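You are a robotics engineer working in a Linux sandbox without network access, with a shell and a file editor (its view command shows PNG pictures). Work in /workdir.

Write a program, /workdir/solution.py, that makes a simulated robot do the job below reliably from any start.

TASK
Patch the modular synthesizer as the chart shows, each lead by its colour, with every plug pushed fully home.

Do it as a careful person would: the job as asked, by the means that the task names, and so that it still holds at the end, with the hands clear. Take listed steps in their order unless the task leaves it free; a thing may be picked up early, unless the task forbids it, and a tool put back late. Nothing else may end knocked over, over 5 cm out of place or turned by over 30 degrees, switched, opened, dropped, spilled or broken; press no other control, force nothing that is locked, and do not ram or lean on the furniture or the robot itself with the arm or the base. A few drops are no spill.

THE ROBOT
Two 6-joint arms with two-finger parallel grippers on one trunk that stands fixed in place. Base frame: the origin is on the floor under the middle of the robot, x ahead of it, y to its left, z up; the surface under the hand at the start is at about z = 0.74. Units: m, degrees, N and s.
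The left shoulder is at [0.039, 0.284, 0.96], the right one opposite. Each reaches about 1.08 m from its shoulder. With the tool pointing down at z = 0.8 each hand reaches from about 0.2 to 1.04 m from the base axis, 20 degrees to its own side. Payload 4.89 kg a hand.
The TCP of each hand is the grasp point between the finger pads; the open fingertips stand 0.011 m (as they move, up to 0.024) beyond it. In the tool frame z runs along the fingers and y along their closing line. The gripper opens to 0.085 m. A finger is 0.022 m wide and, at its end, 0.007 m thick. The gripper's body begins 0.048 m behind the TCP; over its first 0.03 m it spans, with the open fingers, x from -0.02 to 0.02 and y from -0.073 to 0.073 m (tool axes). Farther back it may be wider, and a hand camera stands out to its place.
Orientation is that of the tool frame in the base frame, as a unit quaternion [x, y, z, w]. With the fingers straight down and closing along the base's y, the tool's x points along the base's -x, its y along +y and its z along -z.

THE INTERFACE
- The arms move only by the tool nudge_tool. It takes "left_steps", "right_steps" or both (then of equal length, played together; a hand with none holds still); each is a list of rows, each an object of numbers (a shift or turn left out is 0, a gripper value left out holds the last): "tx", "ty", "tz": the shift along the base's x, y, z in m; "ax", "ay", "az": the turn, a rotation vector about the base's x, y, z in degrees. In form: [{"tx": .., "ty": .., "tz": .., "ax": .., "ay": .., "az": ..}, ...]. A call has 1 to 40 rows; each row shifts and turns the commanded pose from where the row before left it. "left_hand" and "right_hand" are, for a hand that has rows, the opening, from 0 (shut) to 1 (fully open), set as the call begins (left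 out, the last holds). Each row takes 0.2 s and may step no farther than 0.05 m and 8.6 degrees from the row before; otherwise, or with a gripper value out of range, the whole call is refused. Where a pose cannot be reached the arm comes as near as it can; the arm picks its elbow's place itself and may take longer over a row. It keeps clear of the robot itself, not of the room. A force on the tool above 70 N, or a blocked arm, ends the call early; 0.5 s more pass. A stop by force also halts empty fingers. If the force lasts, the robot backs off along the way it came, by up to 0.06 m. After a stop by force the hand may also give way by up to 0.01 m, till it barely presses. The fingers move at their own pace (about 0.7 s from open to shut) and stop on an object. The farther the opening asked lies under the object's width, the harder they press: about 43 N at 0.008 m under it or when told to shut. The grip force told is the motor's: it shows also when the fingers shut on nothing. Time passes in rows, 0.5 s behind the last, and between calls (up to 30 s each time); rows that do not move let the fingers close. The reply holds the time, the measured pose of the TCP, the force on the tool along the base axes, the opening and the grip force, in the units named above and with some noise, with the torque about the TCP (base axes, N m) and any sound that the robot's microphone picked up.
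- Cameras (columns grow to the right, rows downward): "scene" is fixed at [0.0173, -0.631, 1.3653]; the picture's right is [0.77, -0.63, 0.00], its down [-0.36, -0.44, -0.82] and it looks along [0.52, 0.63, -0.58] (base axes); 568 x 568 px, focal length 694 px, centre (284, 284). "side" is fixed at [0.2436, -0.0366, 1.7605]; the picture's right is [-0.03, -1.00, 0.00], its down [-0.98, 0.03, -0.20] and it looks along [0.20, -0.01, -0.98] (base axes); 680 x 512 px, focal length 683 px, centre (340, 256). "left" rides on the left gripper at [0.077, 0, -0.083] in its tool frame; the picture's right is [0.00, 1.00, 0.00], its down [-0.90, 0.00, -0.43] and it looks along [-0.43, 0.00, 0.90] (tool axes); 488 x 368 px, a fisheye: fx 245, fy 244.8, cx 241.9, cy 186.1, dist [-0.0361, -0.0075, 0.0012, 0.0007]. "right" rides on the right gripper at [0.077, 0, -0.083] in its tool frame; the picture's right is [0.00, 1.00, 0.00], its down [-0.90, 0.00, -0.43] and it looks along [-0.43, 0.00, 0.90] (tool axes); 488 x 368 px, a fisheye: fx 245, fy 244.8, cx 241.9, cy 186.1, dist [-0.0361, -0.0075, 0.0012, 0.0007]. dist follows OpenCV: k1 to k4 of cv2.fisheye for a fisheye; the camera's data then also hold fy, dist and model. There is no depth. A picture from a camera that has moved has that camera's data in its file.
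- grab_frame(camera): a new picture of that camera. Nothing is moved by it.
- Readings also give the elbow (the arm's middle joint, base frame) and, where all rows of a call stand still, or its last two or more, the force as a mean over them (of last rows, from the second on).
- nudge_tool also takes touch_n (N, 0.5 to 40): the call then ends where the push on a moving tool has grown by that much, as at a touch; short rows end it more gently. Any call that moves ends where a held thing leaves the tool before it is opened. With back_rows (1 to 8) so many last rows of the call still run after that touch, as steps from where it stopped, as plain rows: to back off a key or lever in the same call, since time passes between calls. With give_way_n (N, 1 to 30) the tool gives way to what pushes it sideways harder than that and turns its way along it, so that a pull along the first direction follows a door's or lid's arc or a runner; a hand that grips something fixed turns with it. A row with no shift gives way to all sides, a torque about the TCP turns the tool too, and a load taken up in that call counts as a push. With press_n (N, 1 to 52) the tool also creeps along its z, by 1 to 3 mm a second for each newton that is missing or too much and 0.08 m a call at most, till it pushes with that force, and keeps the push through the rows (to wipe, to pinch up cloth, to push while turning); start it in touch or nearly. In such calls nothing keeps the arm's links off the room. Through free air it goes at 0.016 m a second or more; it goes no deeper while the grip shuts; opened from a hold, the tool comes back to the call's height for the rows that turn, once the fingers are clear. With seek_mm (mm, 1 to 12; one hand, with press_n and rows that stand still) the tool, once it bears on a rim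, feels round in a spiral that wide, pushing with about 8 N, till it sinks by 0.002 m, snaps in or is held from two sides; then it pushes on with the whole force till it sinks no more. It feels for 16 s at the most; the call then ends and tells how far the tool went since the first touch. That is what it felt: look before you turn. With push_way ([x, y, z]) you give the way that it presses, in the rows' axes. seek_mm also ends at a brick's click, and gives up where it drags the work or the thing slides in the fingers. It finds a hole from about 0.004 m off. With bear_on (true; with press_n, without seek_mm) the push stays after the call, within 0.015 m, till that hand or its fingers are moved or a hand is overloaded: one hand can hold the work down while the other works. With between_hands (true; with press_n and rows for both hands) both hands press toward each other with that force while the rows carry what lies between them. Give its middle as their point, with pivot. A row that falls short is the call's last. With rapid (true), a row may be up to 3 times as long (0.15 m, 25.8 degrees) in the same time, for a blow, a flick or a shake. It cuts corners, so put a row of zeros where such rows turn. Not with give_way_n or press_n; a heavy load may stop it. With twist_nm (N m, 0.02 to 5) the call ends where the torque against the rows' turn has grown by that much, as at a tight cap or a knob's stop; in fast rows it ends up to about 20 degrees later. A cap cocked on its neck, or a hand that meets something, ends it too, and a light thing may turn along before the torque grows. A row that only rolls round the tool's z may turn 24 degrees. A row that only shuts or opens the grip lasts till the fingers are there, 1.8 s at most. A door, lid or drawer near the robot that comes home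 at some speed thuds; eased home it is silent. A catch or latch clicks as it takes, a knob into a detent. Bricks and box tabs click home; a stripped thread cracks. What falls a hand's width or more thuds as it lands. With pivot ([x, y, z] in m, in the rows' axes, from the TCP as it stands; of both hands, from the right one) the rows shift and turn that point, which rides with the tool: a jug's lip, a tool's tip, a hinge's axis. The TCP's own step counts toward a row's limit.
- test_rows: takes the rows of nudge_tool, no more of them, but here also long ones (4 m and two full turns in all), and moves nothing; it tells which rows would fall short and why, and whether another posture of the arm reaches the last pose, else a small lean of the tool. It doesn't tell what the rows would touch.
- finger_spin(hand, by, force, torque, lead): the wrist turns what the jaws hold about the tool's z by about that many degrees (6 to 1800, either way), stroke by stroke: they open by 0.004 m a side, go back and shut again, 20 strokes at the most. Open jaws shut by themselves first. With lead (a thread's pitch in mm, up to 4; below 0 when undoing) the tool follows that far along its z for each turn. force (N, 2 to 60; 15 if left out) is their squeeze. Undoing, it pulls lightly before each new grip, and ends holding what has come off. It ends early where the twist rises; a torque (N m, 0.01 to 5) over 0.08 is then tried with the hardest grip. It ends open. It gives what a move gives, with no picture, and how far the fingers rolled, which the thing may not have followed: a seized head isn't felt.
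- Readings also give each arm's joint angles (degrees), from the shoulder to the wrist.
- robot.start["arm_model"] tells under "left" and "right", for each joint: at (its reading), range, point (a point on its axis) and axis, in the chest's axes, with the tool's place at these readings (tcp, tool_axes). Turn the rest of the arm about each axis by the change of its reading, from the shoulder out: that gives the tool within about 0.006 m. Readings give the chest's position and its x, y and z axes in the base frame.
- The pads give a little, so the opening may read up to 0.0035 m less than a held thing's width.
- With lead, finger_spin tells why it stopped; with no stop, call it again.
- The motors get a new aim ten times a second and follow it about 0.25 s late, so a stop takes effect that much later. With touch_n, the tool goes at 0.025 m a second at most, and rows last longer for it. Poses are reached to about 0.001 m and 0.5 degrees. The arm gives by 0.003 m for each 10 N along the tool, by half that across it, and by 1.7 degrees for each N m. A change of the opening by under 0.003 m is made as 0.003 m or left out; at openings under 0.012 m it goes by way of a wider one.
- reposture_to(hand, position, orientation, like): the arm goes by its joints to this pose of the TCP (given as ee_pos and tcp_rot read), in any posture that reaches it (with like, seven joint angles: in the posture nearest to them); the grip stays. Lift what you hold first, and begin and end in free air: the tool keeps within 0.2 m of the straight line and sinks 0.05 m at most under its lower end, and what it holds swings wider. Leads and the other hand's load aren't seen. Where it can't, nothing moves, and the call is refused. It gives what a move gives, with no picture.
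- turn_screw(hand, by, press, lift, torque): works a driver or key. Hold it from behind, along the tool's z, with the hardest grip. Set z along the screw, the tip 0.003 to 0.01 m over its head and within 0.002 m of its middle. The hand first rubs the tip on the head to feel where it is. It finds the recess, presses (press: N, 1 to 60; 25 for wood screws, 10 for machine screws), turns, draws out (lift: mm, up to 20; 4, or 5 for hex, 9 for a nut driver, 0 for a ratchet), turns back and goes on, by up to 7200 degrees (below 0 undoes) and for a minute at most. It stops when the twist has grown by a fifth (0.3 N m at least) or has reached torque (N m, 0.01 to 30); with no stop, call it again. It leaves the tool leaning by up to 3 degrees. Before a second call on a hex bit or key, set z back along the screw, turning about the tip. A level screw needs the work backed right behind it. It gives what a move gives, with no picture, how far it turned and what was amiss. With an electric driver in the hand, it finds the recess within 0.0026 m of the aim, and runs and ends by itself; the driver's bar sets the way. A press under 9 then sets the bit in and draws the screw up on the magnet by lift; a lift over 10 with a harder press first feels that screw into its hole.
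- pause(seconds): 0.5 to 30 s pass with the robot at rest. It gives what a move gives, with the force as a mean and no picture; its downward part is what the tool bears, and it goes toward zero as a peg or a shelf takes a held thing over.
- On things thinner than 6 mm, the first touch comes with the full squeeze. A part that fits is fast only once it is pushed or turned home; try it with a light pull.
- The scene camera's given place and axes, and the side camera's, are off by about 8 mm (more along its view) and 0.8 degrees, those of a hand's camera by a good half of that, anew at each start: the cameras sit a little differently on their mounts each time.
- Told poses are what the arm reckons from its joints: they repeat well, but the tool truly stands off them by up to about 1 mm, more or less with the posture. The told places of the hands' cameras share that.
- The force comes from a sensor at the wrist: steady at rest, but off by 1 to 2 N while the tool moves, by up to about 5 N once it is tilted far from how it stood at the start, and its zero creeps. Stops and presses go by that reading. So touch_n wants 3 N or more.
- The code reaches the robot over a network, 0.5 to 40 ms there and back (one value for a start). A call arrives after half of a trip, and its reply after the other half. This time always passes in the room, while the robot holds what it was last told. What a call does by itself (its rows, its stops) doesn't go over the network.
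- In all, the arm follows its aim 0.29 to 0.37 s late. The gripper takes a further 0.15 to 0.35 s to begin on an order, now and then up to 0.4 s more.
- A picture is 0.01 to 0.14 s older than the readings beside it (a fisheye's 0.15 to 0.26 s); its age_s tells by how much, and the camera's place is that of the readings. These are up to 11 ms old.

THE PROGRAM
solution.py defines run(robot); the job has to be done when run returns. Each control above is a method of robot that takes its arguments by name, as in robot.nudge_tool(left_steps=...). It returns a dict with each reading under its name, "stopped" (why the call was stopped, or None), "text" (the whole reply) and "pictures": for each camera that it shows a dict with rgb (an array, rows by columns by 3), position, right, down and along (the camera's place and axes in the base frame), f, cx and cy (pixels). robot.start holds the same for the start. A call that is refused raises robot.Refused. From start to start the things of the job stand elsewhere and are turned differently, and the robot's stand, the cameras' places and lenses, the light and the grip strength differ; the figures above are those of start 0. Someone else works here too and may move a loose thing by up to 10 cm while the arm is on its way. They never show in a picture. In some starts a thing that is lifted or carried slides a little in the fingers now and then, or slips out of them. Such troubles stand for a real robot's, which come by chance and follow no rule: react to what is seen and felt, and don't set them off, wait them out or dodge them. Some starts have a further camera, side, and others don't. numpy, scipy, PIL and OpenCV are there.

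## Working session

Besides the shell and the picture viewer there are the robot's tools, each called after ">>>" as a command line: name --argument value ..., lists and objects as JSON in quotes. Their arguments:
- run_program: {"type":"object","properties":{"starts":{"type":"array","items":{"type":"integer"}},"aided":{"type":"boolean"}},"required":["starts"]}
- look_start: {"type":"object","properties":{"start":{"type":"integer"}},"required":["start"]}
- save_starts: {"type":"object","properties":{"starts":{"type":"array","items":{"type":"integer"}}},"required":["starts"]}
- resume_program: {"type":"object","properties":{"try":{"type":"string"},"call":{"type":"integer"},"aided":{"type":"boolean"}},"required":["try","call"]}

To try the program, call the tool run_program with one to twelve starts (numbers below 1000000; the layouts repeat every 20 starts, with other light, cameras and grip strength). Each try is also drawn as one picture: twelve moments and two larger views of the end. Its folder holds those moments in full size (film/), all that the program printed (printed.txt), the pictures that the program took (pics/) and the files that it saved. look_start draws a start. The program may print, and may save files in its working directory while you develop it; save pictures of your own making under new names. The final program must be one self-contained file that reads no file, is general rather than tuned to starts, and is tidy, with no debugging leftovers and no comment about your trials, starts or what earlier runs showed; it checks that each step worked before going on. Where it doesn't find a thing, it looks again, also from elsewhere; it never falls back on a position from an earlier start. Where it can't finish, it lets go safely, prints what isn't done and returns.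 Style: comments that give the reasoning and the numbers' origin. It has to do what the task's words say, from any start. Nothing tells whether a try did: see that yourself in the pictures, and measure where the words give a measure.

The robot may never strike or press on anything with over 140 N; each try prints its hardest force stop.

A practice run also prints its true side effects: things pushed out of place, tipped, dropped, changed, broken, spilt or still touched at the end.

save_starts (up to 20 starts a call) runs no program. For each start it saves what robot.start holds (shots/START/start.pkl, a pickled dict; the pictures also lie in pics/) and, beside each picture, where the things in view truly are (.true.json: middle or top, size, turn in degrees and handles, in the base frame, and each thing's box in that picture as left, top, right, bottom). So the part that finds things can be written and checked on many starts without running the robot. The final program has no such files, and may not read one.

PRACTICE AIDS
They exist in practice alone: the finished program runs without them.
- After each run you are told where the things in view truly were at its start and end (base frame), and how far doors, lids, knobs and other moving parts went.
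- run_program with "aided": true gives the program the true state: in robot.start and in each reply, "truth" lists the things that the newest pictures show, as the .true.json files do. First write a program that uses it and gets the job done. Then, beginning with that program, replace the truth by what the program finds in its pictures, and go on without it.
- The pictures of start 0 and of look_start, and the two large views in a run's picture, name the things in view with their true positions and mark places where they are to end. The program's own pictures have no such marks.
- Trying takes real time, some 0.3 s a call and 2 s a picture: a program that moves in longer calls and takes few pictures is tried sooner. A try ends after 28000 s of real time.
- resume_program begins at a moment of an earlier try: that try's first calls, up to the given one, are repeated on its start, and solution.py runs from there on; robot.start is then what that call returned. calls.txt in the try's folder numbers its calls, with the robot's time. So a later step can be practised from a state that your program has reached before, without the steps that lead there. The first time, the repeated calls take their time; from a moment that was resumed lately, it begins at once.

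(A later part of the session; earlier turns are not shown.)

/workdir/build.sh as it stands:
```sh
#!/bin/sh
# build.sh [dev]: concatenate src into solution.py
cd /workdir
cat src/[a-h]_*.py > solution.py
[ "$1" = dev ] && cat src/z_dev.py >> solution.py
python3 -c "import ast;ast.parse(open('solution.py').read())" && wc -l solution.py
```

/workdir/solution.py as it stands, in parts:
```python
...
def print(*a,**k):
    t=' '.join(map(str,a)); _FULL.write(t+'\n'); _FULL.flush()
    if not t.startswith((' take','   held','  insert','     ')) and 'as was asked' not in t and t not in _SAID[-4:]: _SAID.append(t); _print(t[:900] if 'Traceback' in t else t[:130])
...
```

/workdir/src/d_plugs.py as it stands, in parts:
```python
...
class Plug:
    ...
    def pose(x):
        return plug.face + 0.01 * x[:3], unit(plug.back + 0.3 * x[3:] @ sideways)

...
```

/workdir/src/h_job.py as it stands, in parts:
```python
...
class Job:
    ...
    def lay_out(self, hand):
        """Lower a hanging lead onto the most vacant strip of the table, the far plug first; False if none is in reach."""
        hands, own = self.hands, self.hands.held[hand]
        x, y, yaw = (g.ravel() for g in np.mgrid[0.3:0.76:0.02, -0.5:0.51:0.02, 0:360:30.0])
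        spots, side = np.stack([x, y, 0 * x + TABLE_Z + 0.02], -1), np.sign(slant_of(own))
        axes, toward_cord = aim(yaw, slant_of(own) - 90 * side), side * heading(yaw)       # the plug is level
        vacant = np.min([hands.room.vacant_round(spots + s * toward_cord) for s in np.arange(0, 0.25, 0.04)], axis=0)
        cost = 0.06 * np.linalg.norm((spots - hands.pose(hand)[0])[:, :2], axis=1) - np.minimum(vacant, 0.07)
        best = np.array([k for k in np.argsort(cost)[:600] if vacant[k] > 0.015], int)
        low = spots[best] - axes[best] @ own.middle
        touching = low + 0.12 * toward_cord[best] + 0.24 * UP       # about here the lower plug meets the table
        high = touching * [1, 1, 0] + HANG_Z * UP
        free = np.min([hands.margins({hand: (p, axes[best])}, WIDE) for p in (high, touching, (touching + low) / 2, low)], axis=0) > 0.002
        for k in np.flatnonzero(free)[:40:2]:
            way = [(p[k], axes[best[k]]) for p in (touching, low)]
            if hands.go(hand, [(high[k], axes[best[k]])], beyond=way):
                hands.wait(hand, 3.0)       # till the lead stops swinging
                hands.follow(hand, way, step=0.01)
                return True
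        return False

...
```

View /workdir/v/a.png

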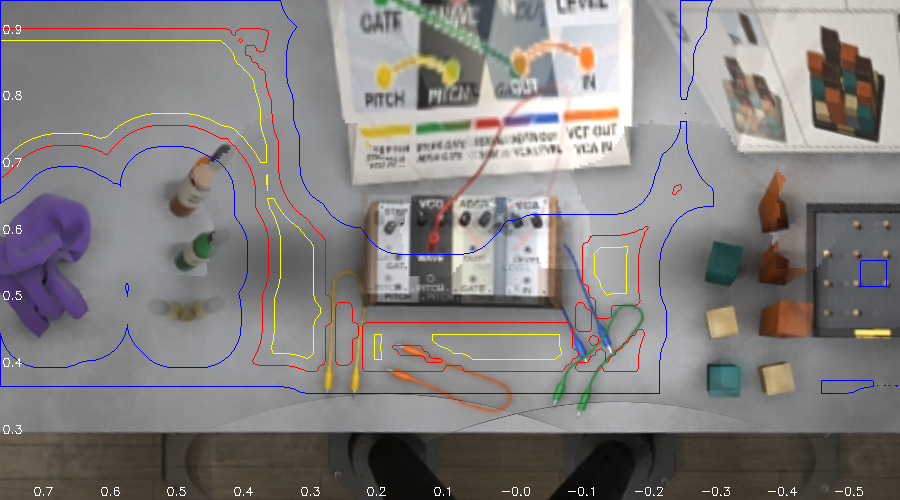

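```bash
cd /workdir && python3 - <<'EOF'
p='src/h_job.py'; s=open(p).read()
s=s.replace("np.mgrid[0.3:0.76:0.02, -0.5:0.51:0.02, 0:360:30.0]","np.mgrid[0.3:0.76:0.02, -0.44:0.45:0.02, 0:360:30.0]")
s=s.replace("for s in np.arange(0, 0.25, 0.04)], axis=0)","for s in np.arange(0, 0.22, 0.03)], axis=0)")
s=s.replace("cost = 0.06 * np.linalg.norm((spots - hands.pose(hand)[0])[:, :2], axis=1) - np.minimum(vacant, 0.07)","cost = 0.03 * np.linalg.norm((spots - hands.pose(hand)[0])[:, :2], axis=1) - np.minimum(vacant, 0.05)")
s=s.replace("best = np.array([k for k in np.argsort(cost)[:600] if vacant[k] > 0.015], int)","best = np.argsort(cost)[:1000]")
s=s.replace("for k in np.flatnonzero(free)[:40:2]:","for k in np.flatnonzero(free & (vacant[best] > -0.03))[:40:2]:")
open(p,'w').write(s)
EOF
./build.sh dev
```

```text
1935 solution.py
```

>>> run_program --starts '[726,31,605,1086]' --aided true

```text
start 726: the program ran to its end; ended at 1398 s after 888 calls; force stops 0; side effects: none; picture: runs/043_start726/film.png
truly, at the start (base frame, m): yellow lead middle [0.476, 0.23, 0.743]; yellow plug middle [0.378, 0.258, 0.746], turned -95.0 degrees; yellow plug middle [0.375, 0.218, 0.746], turned -95.0 degrees; green lead middle [0.435, -0.161, 0.746]; green plug middle [0.361, -0.088, 0.746], turned -111.0 degrees; green plug middle [0.347, -0.125, 0.746], turned -110.0 degrees; red lead middle [0.599, 0.317, 0.743]; red plug middle [0.523, 0.385, 0.746], turned -120.0 degrees; red plug middle [0.503, 0.351, 0.746], turned -120.0 degrees; blue lead middle [0.525, -0.099, 0.743]; blue plug middle [0.426, -0.121, 0.746], turned -66.0 degrees; blue plug middle [0.442, -0.158, 0.746], turned -66.0 degrees; orange lead middle [0.37, 0.051, 0.743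]; orange plug middle [0.425, 0.136, 0.746], turned 158.0 degrees; orange plug middle [0.388, 0.151, 0.746], turned 158.0 degrees; teal block middle [0.545, -0.33, 0.77], turned -102.0 degrees
truly, at the end (base frame, m): yellow lead middle [0.559, 0.13, 0.868]; yellow plug middle [0.508, 0.167, 0.803], turned -112.0 degrees; yellow plug middle [0.508, 0.111, 0.803], turned -43.0 degrees; green lead middle [0.574, 0.097, 0.866]; green plug middle [0.508, 0.055, 0.803], turned -60.0 degrees; green plug middle [0.548, 0.167, 0.803], turned 60.0 degrees; red lead middle [0.583, 0.044, 0.879]; red plug middle [0.548, -0.001, 0.803], turned 33.0 degrees; red plug middle [0.548, 0.111, 0.803], turned -112.0 degrees; blue lead middle [0.593, 0.023, 0.846]; blue plug middle [0.548, 0.055, 0.803], turned -50.0 degrees; blue plug middle [0.548, -0.057, 0.803], turned -58.0 degrees; orange lead middle [0.565, -0.028, 0.843]; orange plug middle [0.508, -0.001, 0.803], turned -109.0 degrees; orange plug middle [0.508, -0.057, 0.803], turned -38.0 degrees; oil bottle middle [0.48, 0.47, 0.783], turned -75.0 degrees
   ONTOP v45 green over [ 0.417 -0.125  0.746]
   LAID c284 True [ 0.51 -0.19  0.78] [ 0.3 -0.5 -0.8]
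   CAUGHT c326 [ 0.46 -0.15  0.79] [-0.5  0.1 -0.6]
   ASIDE [-0.   -0.15  0.09] [-0.96  0.77 -0.85]
Done: every lead is patched as the chart shows and was seen to be home.
synth moved [-1. -1.  1.]
plug z 0.803 0.803
seated 10 pecks 10 takes 12
calls 888 cpu 144

start 31: the program ran to its end; ended at 1320 s after 819 calls; force stops 0; side effects: none; picture: runs/043_start31/film.png
truly, at the start (base frame, m): yellow lead middle [0.506, 0.355, 0.748]; yellow plug middle [0.415, 0.311, 0.746], turned -52.0 degrees; yellow plug middle [0.439, 0.28, 0.746], turned -52.0 degrees; green lead middle [0.621, -0.219, 0.743]; green plug middle [0.53, -0.174, 0.746], turned -105.0 degrees; green plug middle [0.52, -0.212, 0.746], turned -105.0 degrees; red lead middle [0.599, 0.355, 0.743]; red plug middle [0.521, 0.422, 0.746], turned -119.0 degrees; red plug middle [0.502, 0.387, 0.746], turned -119.0 degrees; blue lead middle [0.445, -0.04, 0.745]; blue plug middle [0.349, -0.07, 0.746], turned -62.0 degrees; blue plug middle [0.365, -0.104, 0.746], turned -60.0 degrees; orange lead middle [0.464, 0.05, 0.744]; orange plug middle [0.43, 0.145, 0.746], turned -149.0 degrees; orange plug middle [0.395, 0.125, 0.746], turned -147.0 degrees; polish bottle middle [0.645, 0.525, 0.795], turned -75.0 degrees
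truly, at the end (base frame, m): yellow lead middle [0.588, 0.215, 0.827]; yellow plug middle [0.534, 0.228, 0.802], turned -111.0 degrees; yellow plug middle [0.537, 0.172, 0.802], turned -3.0 degrees; green lead middle [0.511, 0.18, 0.824]; green plug middle [0.539, 0.116, 0.803], turned 12.0 degrees; green plug middle [0.574, 0.23, 0.803], turned 156.0 degrees; red lead middle [0.624, 0.114, 0.816]; red plug middle [0.577, 0.174, 0.803], turned -165.0 degrees; red plug middle [0.582, 0.062, 0.802], turned -6.0 degrees; blue lead middle [0.635, 0.06, 0.828]; blue plug middle [0.579, 0.118, 0.803], turned -160.0 degrees; blue plug middle [0.584, 0.006, 0.803], turned -76.0 degrees; orange lead middle [0.552, 0.027, 0.895]; orange plug middle [0.544, 0.004, 0.803], turned 19.0 degrees; orange plug middle [0.542, 0.06, 0.802], turned -115.0 degrees; oil bottle middle [0.48, 0.52, 0.783], turned -75.0 degrees
Done: every lead is patched as the chart shows and was seen to be home.
plug z 0.802 0.803
seated 10 pecks 10 takes 12
calls 819 cpu 120

start 605: the program ran to its end; ended at 1284 s after 792 calls; force stops 0; side effects: none; picture: runs/043_start605/film.png
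truly, at the start (base frame, m): yellow lead middle [0.37, 0.261, 0.744]; yellow plug middle [0.271, 0.24, 0.746], turned -68.0 degrees; yellow plug middle [0.285, 0.203, 0.746], turned -67.0 degrees; green lead middle [0.497, -0.238, 0.743]; green plug middle [0.398, -0.262, 0.746], turned -65.0 degrees; green plug middle [0.415, -0.298, 0.746], turned -65.0 degrees; red lead middle [0.399, 0.32, 0.744]; red plug middle [0.299, 0.347, 0.746], turned -95.0 degrees; red plug middle [0.3, 0.309, 0.746], turned -94.0 degrees; blue lead middle [0.531, -0.163, 0.743]; blue plug middle [0.431, -0.149, 0.746], turned -87.0 degrees; blue plug middle [0.433, -0.188, 0.746], turned -87.0 degrees; orange lead middle [0.289, 0.03, 0.743]; orange plug middle [0.304, 0.131, 0.746], turned -178.0 degrees; orange plug middle [0.264, 0.129, 0.746], turned -178.0 degrees; orange block middle [0.525, -0.46, 0.785], turned -80.0 degrees
truly, at the end (base frame, m): yellow lead middle [0.46, 0.115, 0.882]; yellow plug middle [0.419, 0.145, 0.802], turned 79.0 degrees; yellow plug middle [0.416, 0.089, 0.803], turned -113.0 degrees; green lead middle [0.47, 0.082, 0.882]; green plug middle [0.412, 0.033, 0.803], turned -73.0 degrees; green plug middle [0.459, 0.142, 0.803], turned 163.0 degrees; red lead middle [0.504, 0.019, 0.855]; red plug middle [0.448, -0.025, 0.803], turned 27.0 degrees; red plug middle [0.455, 0.086, 0.803], turned -124.0 degrees; blue lead middle [0.5, -0.021, 0.852]; blue plug middle [0.452, 0.031, 0.803], turned -159.0 degrees; blue plug middle [0.444, -0.081, 0.803], turned -1.0 degrees; orange lead middle [0.418, -0.059, 0.894]; orange plug middle [0.404, -0.079, 0.803], turned -8.0 degrees; orange plug middle [0.408, -0.023, 0.803], turned -114.0 degrees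; orange block middle [0.365, -0.46, 0.785], turned -96.0 degrees
Done: every lead is patched as the chart shows and was seen to be home.
plug z 0.802 0.803
seated 10 pecks 10 takes 11
calls 792 cpu 124

start 1086: the program ran to its end; ended at 1504 s after 929 calls; force stops 0; side effects: none; picture: runs/043_start1086/film.png
truly, at the start (base frame, m): yellow lead middle [0.476, 0.23, 0.743]; yellow plug middle [0.378, 0.258, 0.746], turned -95.0 degrees; yellow plug middle [0.375, 0.218, 0.746], turned -95.0 degrees; green lead middle [0.435, -0.161, 0.746]; green plug middle [0.361, -0.088, 0.746], turned -111.0 degrees; green plug middle [0.347, -0.125, 0.746], turned -110.0 degrees; red lead middle [0.599, 0.317, 0.743]; red plug middle [0.523, 0.385, 0.746], turned -120.0 degrees; red plug middle [0.503, 0.351, 0.746], turned -120.0 degrees; blue lead middle [0.525, -0.099, 0.743]; blue plug middle [0.426, -0.121, 0.746], turned -66.0 degrees; blue plug middle [0.442, -0.158, 0.746], turned -66.0 degrees; orange lead middle [0.37, 0.051, 0.743]; orange plug middle [0.425, 0.136, 0.746], turned 158.0 degrees; orange plug middle [0.388, 0.151, 0.746], turned 158.0 degrees; teal block middle [0.545, -0.33, 0.77], turned -102.0 degrees
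truly, at the end (base frame, m): yellow lead middle [0.562, 0.128, 0.857]; yellow plug middle [0.507, 0.167, 0.802], turned -142.0 degrees; yellow plug middle [0.508, 0.111, 0.803], turned -41.0 degrees; green lead middle [0.577, 0.092, 0.855]; green plug middle [0.547, 0.167, 0.803], turned -119.0 degrees; green plug middle [0.507, 0.055, 0.802], turned -95.0 degrees; red lead middle [0.6, 0.048, 0.857]; red plug middle [0.547, -0.001, 0.803], turned 33.0 degrees; red plug middle [0.548, 0.111, 0.803], turned -112.0 degrees; blue lead middle [0.592, 0.014, 0.863]; blue plug middle [0.547, 0.055, 0.803], turned -88.0 degrees; blue plug middle [0.547, -0.057, 0.803], turned -76.0 degrees; orange lead middle [0.565, -0.032, 0.849]; orange plug middle [0.507, -0.001, 0.802], turned -110.0 degrees; orange plug middle [0.507, -0.057, 0.803], turned -38.0 degrees; oil bottle middle [0.48, 0.47, 0.783], turned -75.0 degrees
   ONTOP v45 green over [ 0.418 -0.124  0.746]
   LAID c284 True [0.62 0.32 0.78] [ 0.7  0.  -0.7]
   CAUGHT c326 [ 0.46 -0.15  0.79] [-0.8  0.   0.2]
   ASIDE [-0.   -0.18  0.09] [-0.08  2.36  0.  ]
green lead: saw no green plug hanging
Done: every lead is patched as the chart shows and was seen to be home.
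synth moved [-2. -1.  1.]
plug z 0.802 0.803
seated 10 pecks 11 takes 12
calls 929 cpu 155
```

```bash
cd /workdir && cp -r src src_v9 && ./build.sh && awk '{ if (length($0)>125) n++ } END {print n, "long lines"}' solution.py && awk 'length($0)>125 {print FILENAME":"FNR": "length($0)}' src/[a-h]_*.py | tr '\n' ' ' && python3 - <<'EOF'
import ast,re,collections
s=open('/workdir/solution.py').read(); t=ast.parse(s)
names=collections.Counter(re.findall(r'[A-Za-z_]\w*',s))
for n in ast.walk(t):
    if isinstance(n,(ast.FunctionDef,ast.ClassDef)) and names[n.name]<2: print('unused def',n.name)
    if isinstance(n,ast.Name) and isinstance(n.ctx,ast.Store) and names[n.id]<2: print('unused var',n.id)
    if isinstance(n,ast.FunctionDef):
        loads={m.id for m in ast.walk(n) if isinstance(m,ast.Name) and isinstance(m.ctx,ast.Load)}
        for m in ast.walk(n):
            if isinstance(m,ast.Name) and isinstance(m.ctx,ast.Store) and m.id not in loads and m.id!='_': print('unused local',n.name,m.id)
        for a in n.args.args:
            if a.arg not in loads and a.arg!='self': print('unused arg',n.name,a.arg)
    if isinstance(n,ast.Attribute) and isinstance(n.ctx,ast.Store) and len(re.findall(r'\.'+n.attr+r'\b',s))<2: print('unused attr',n.attr)
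EOF
```

```text
1827 solution.py
26 long lines
src/c_boards.py:101: 136 src/c_boards.py:109: 138 src/c_boards.py:119: 129 src/e_room.py:15: 127 src/e_room.py:22: 127 src/e_room.py:88: 129 src/e_room.py:89: 126 src/e_room.py:125: 132 src/f_hands.py:105: 134 src/f_hands.py:128: 133 src/f_hands.py:148: 127 src/h_job.py:44: 136 src/h_job.py:47: 128 src/h_job.py:110: 128 src/h_job.py:168: 140 src/h_job.py:179: 142 src/h_job.py:182: 134 src/h_job.py:187: 127 src/h_job.py:287: 128 src/h_job.py:327: 138 src/h_job.py:346: 146 src/h_job.py:355: 136 src/h_job.py:384: 131 src/h_job.py:534: 139 src/h_job.py:535: 130 src/h_job.py:612: 128 unused def angle_between
unused def run
unused def seen_from
```

```bash
cd /workdir && awk 'length($0)>120 {print FILENAME":"FNR":"$0}' src/[a-h]_*.py | sed 's/^src\///; s/_[a-z]*\.py//' 
```

```text
c:101:        view.cache["fine"] = np.tanh(4 * (cv2.GaussianBlur(log, (0, 0), 0.8) - cv2.GaussianBlur(log, (0, 0), 3.0))) * view.open_pixels()
c:109:        spots = np.stack(np.meshgrid(np.arange(-0.064, 0.012, 0.0015), np.arange(-0.138, 0.139, 0.0015), PANEL_HEIGHT), -1).reshape(-1, 3)
c:119:            return np.mean([view.sample(fine_contrast(view), points) @ self.shades for view in views], axis=0) / len(self.shades)
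d:144:        x = optimize.least_squares(lambda y: residuals(y - 1, seen, tolerance), x + 1, diff_step=0.01, max_nfev=20).x - 1
e:15:        filled = filled + np.stack([(seen * (view.sample(coloured(view, c), points) > 0.5)).sum(-1) for c in LEAD_COLOURS], -1)
e:22:    ends = {c: sorted(jack for jack, share in zip(JACKS, column) if share >= 0.6) for c, column in zip(LEAD_COLOURS, shares.T)}
e:50:        beyond = value[tuple(ndimage.distance_transform_edt(sizes <= 2500, return_distances=False, return_indices=True))]
e:80:        table = cv2.fillConvexPoly(np.zeros(GRID_SHAPE[:2], np.uint8), cv2.convexHull(largest[:, ::-1].astype(np.int32)), 1)
e:88:            behind = view.eye + (points - view.eye) * ((view.eye[2] - TABLE_Z) / np.maximum(view.eye[2] - points[..., 2:], 1e-3))
e:89:            on_table = ndimage.map_coordinates(table, np.moveaxis((behind - GRID_ORIGIN)[..., :2] / CELL, -1, 0), order=0) > 0
e:106:        heights[under_chart] = np.minimum((back + CELL) / np.tan(CHART_LEAN), CHART_LENGTH * np.cos(CHART_LEAN))[under_chart]
e:107:        self.distance = (ndimage.distance_transform_edt(np.arange(GRID_SHAPE[2]) * CELL > heights[..., None]) - 0.5) * CELL
e:111:        vacant = (bare_in > 0.6 * sum(view.sample(view.open_pixels(), cells) for view in views)) & off_synth & (heights < 0)
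e:116:        return ndimage.map_coordinates(self.vacancy, np.moveaxis((points - GRID_ORIGIN)[..., :2] / CELL, -1, 0), order=1)
e:125:                ndimage.map_coordinates(self.distance, np.moveaxis((centres - GRID_ORIGIN) / CELL, -1, 0), order=1, mode="nearest")]
f:105:        upright = [(np.abs(points - points[k])[:, :2].max(1) < 0.001) & (np.abs(axes - axes[k]).max((1, 2)) < 0.001) for k in (0, -1)]
f:128:                need = np.minimum.reduce([end - pardon + 0.1 * np.linalg.norm(points - p, axis=1) for end, p in zip(ends, (p0, p1))])
f:148:                self.reading = self.robot.nudge_tool(**{h + "_steps": r[first:first + 40] for h, r in rows.items()}, **options)
f:190:        """A list of one picture, from the first of the poses that is free and clear of the cords; else an empty list."""
g:63:    closed, near, outside = (hands.margins({hand: (points - out * ways_in, axes)}, width) for out in (0, 0.012, APPROACH))
g:91:                     if abs(a) < np.interp(s, [0.0239, 0.024, 0.035], [0.006, 0.0045, 0.0029])], np.float32).T[..., None]
h:44:        self.hands.loops = np.reshape([np.append(np.mean(pair, axis=0) + 0.035 * UP, 0.11) for pair in ends if len(pair) == 2], (-1, 4))
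h:47:        self.hands.must_go(hand, [(np.array([x, y * SIDE[hand], 1.10]), aim(0, 0)) for y in (0.52, 0.42) for x in (0.40, 0.32)])
h:93:            views += self.hands.look_from(hand, [viewpoint(middle, self.synth[2] + SIDE[hand] * yaw, lean + more, distance)
h:110:        place, score = max((self.lettering.locate(views, middle) for middle in (self.synth, rough)), key=lambda found: found[1])
h:161:        raise Trouble(f"the {hand} hand missed the {colour} plug" if scores[best] > 0.35 else f"the {colour} plug has moved")
h:168:        rough = [plug for plug in find_plugs(views, colour, (0.1, -0.7, TABLE_Z + 0.002), (0.9, 0.7, TABLE_Z + (0.17 if attempt else 0.07)))
h:169:                 if to_own(self.chart, plug.middle)[0] < 0 or abs(to_own(self.chart, plug.middle)[1]) > CHART_HALF_WIDTH]
h:179:            plugs = [settled(plug) for plug in find_plugs(close, colour, guess.middle - [0.12, 0.12, 0.02], guess.middle + [0.12, 0.12, 0.03])
h:182:            movable = [other for other in LEAD_COLOURS if other not in (colour, *self.seated.values()) and self.laid_aside[other] < 2]
h:187:                choices = [(options[0][0] + 5 * crowding(close, plug) - 3 * plug.score + 10 * bool(upper[plug]), plug, options)
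h:224:        """Pull a plug that was taken at `start` flat along the case and out past its nearer end, as far as there is room."""
h:287:            if not hands.go(hand, [viewpoint(guess, -SIDE[hand] * yaw, lean, d) for lean in (48, 60, 75) for d in (0.27, 0.24)],
h:316:        """Lower a hanging lead onto the most vacant strip of the table, the far plug first; False if none is in reach."""
h:327:        free = np.min([hands.margins({hand: (p, axes[best])}, WIDE) for p in (high, touching, (touching + low) / 2, low)], axis=0) > 0.002
h:346:                hands.go(hand, [(np.append(spot[:2], TABLE_Z + z), axes) for z in (0.05, 0.09) for spot in (p, front) for axes in (R, aim(0, 0))])
h:355:            if hands.margins({hand: (p[None], R[None])}, NARROW)[0] > 0 and hands.go(hand, [(p - 0.09 * R[:, 2], R)], NARROW, [(p, R)]):
h:384:        k, j, bearing, apart = (g.ravel() for g in np.meshgrid(*[np.arange(len(YAWS))] * 2, (90, 70, 110, 50), (0.15, 0.18, 0.21)))
h:403:        cost = (0.1 * k + 0.04 * j + 10 * apart + 0.01 * np.abs(bearing - 90) - sideways)[use] - 30 * np.minimum(spare, 0.01)
h:534:                views += hands.look_from(hand, [viewpoint(target, self.synth[2] + SIDE[hand] * (yaw + more + 10 * attempt), lean, distance)
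h:535:                                                for distance in (0.26, 0.28, 0.31) for lean in (35, 20) for more in (0, 15, -15)])
h:564:                      for s in np.arange(0.010, 0.03, 0.003) for a in np.arange(0.011, 0.03, 0.002) for side in (-1, 1)])
h:565:    covered = [np.max([view.sample(coloured(view, colour), spots) for colour in LEAD_COLOURS], axis=0) for view in views]
h:577:        if own[lifts > 0.012].mean() > 0.6 and np.max(list(shares.values())) < 0.45:      # else another lead is in the way
h:579:            edge = np.linalg.norm(ndimage.gaussian_filter1d(view.sample(view.rgb, front).mean(1), 3, 0, order=1), axis=1)
h:612:        print("Not done: " + (f"these leads are not in: {', '.join(left)}." if left else "not every plug was seen to be home."))
```

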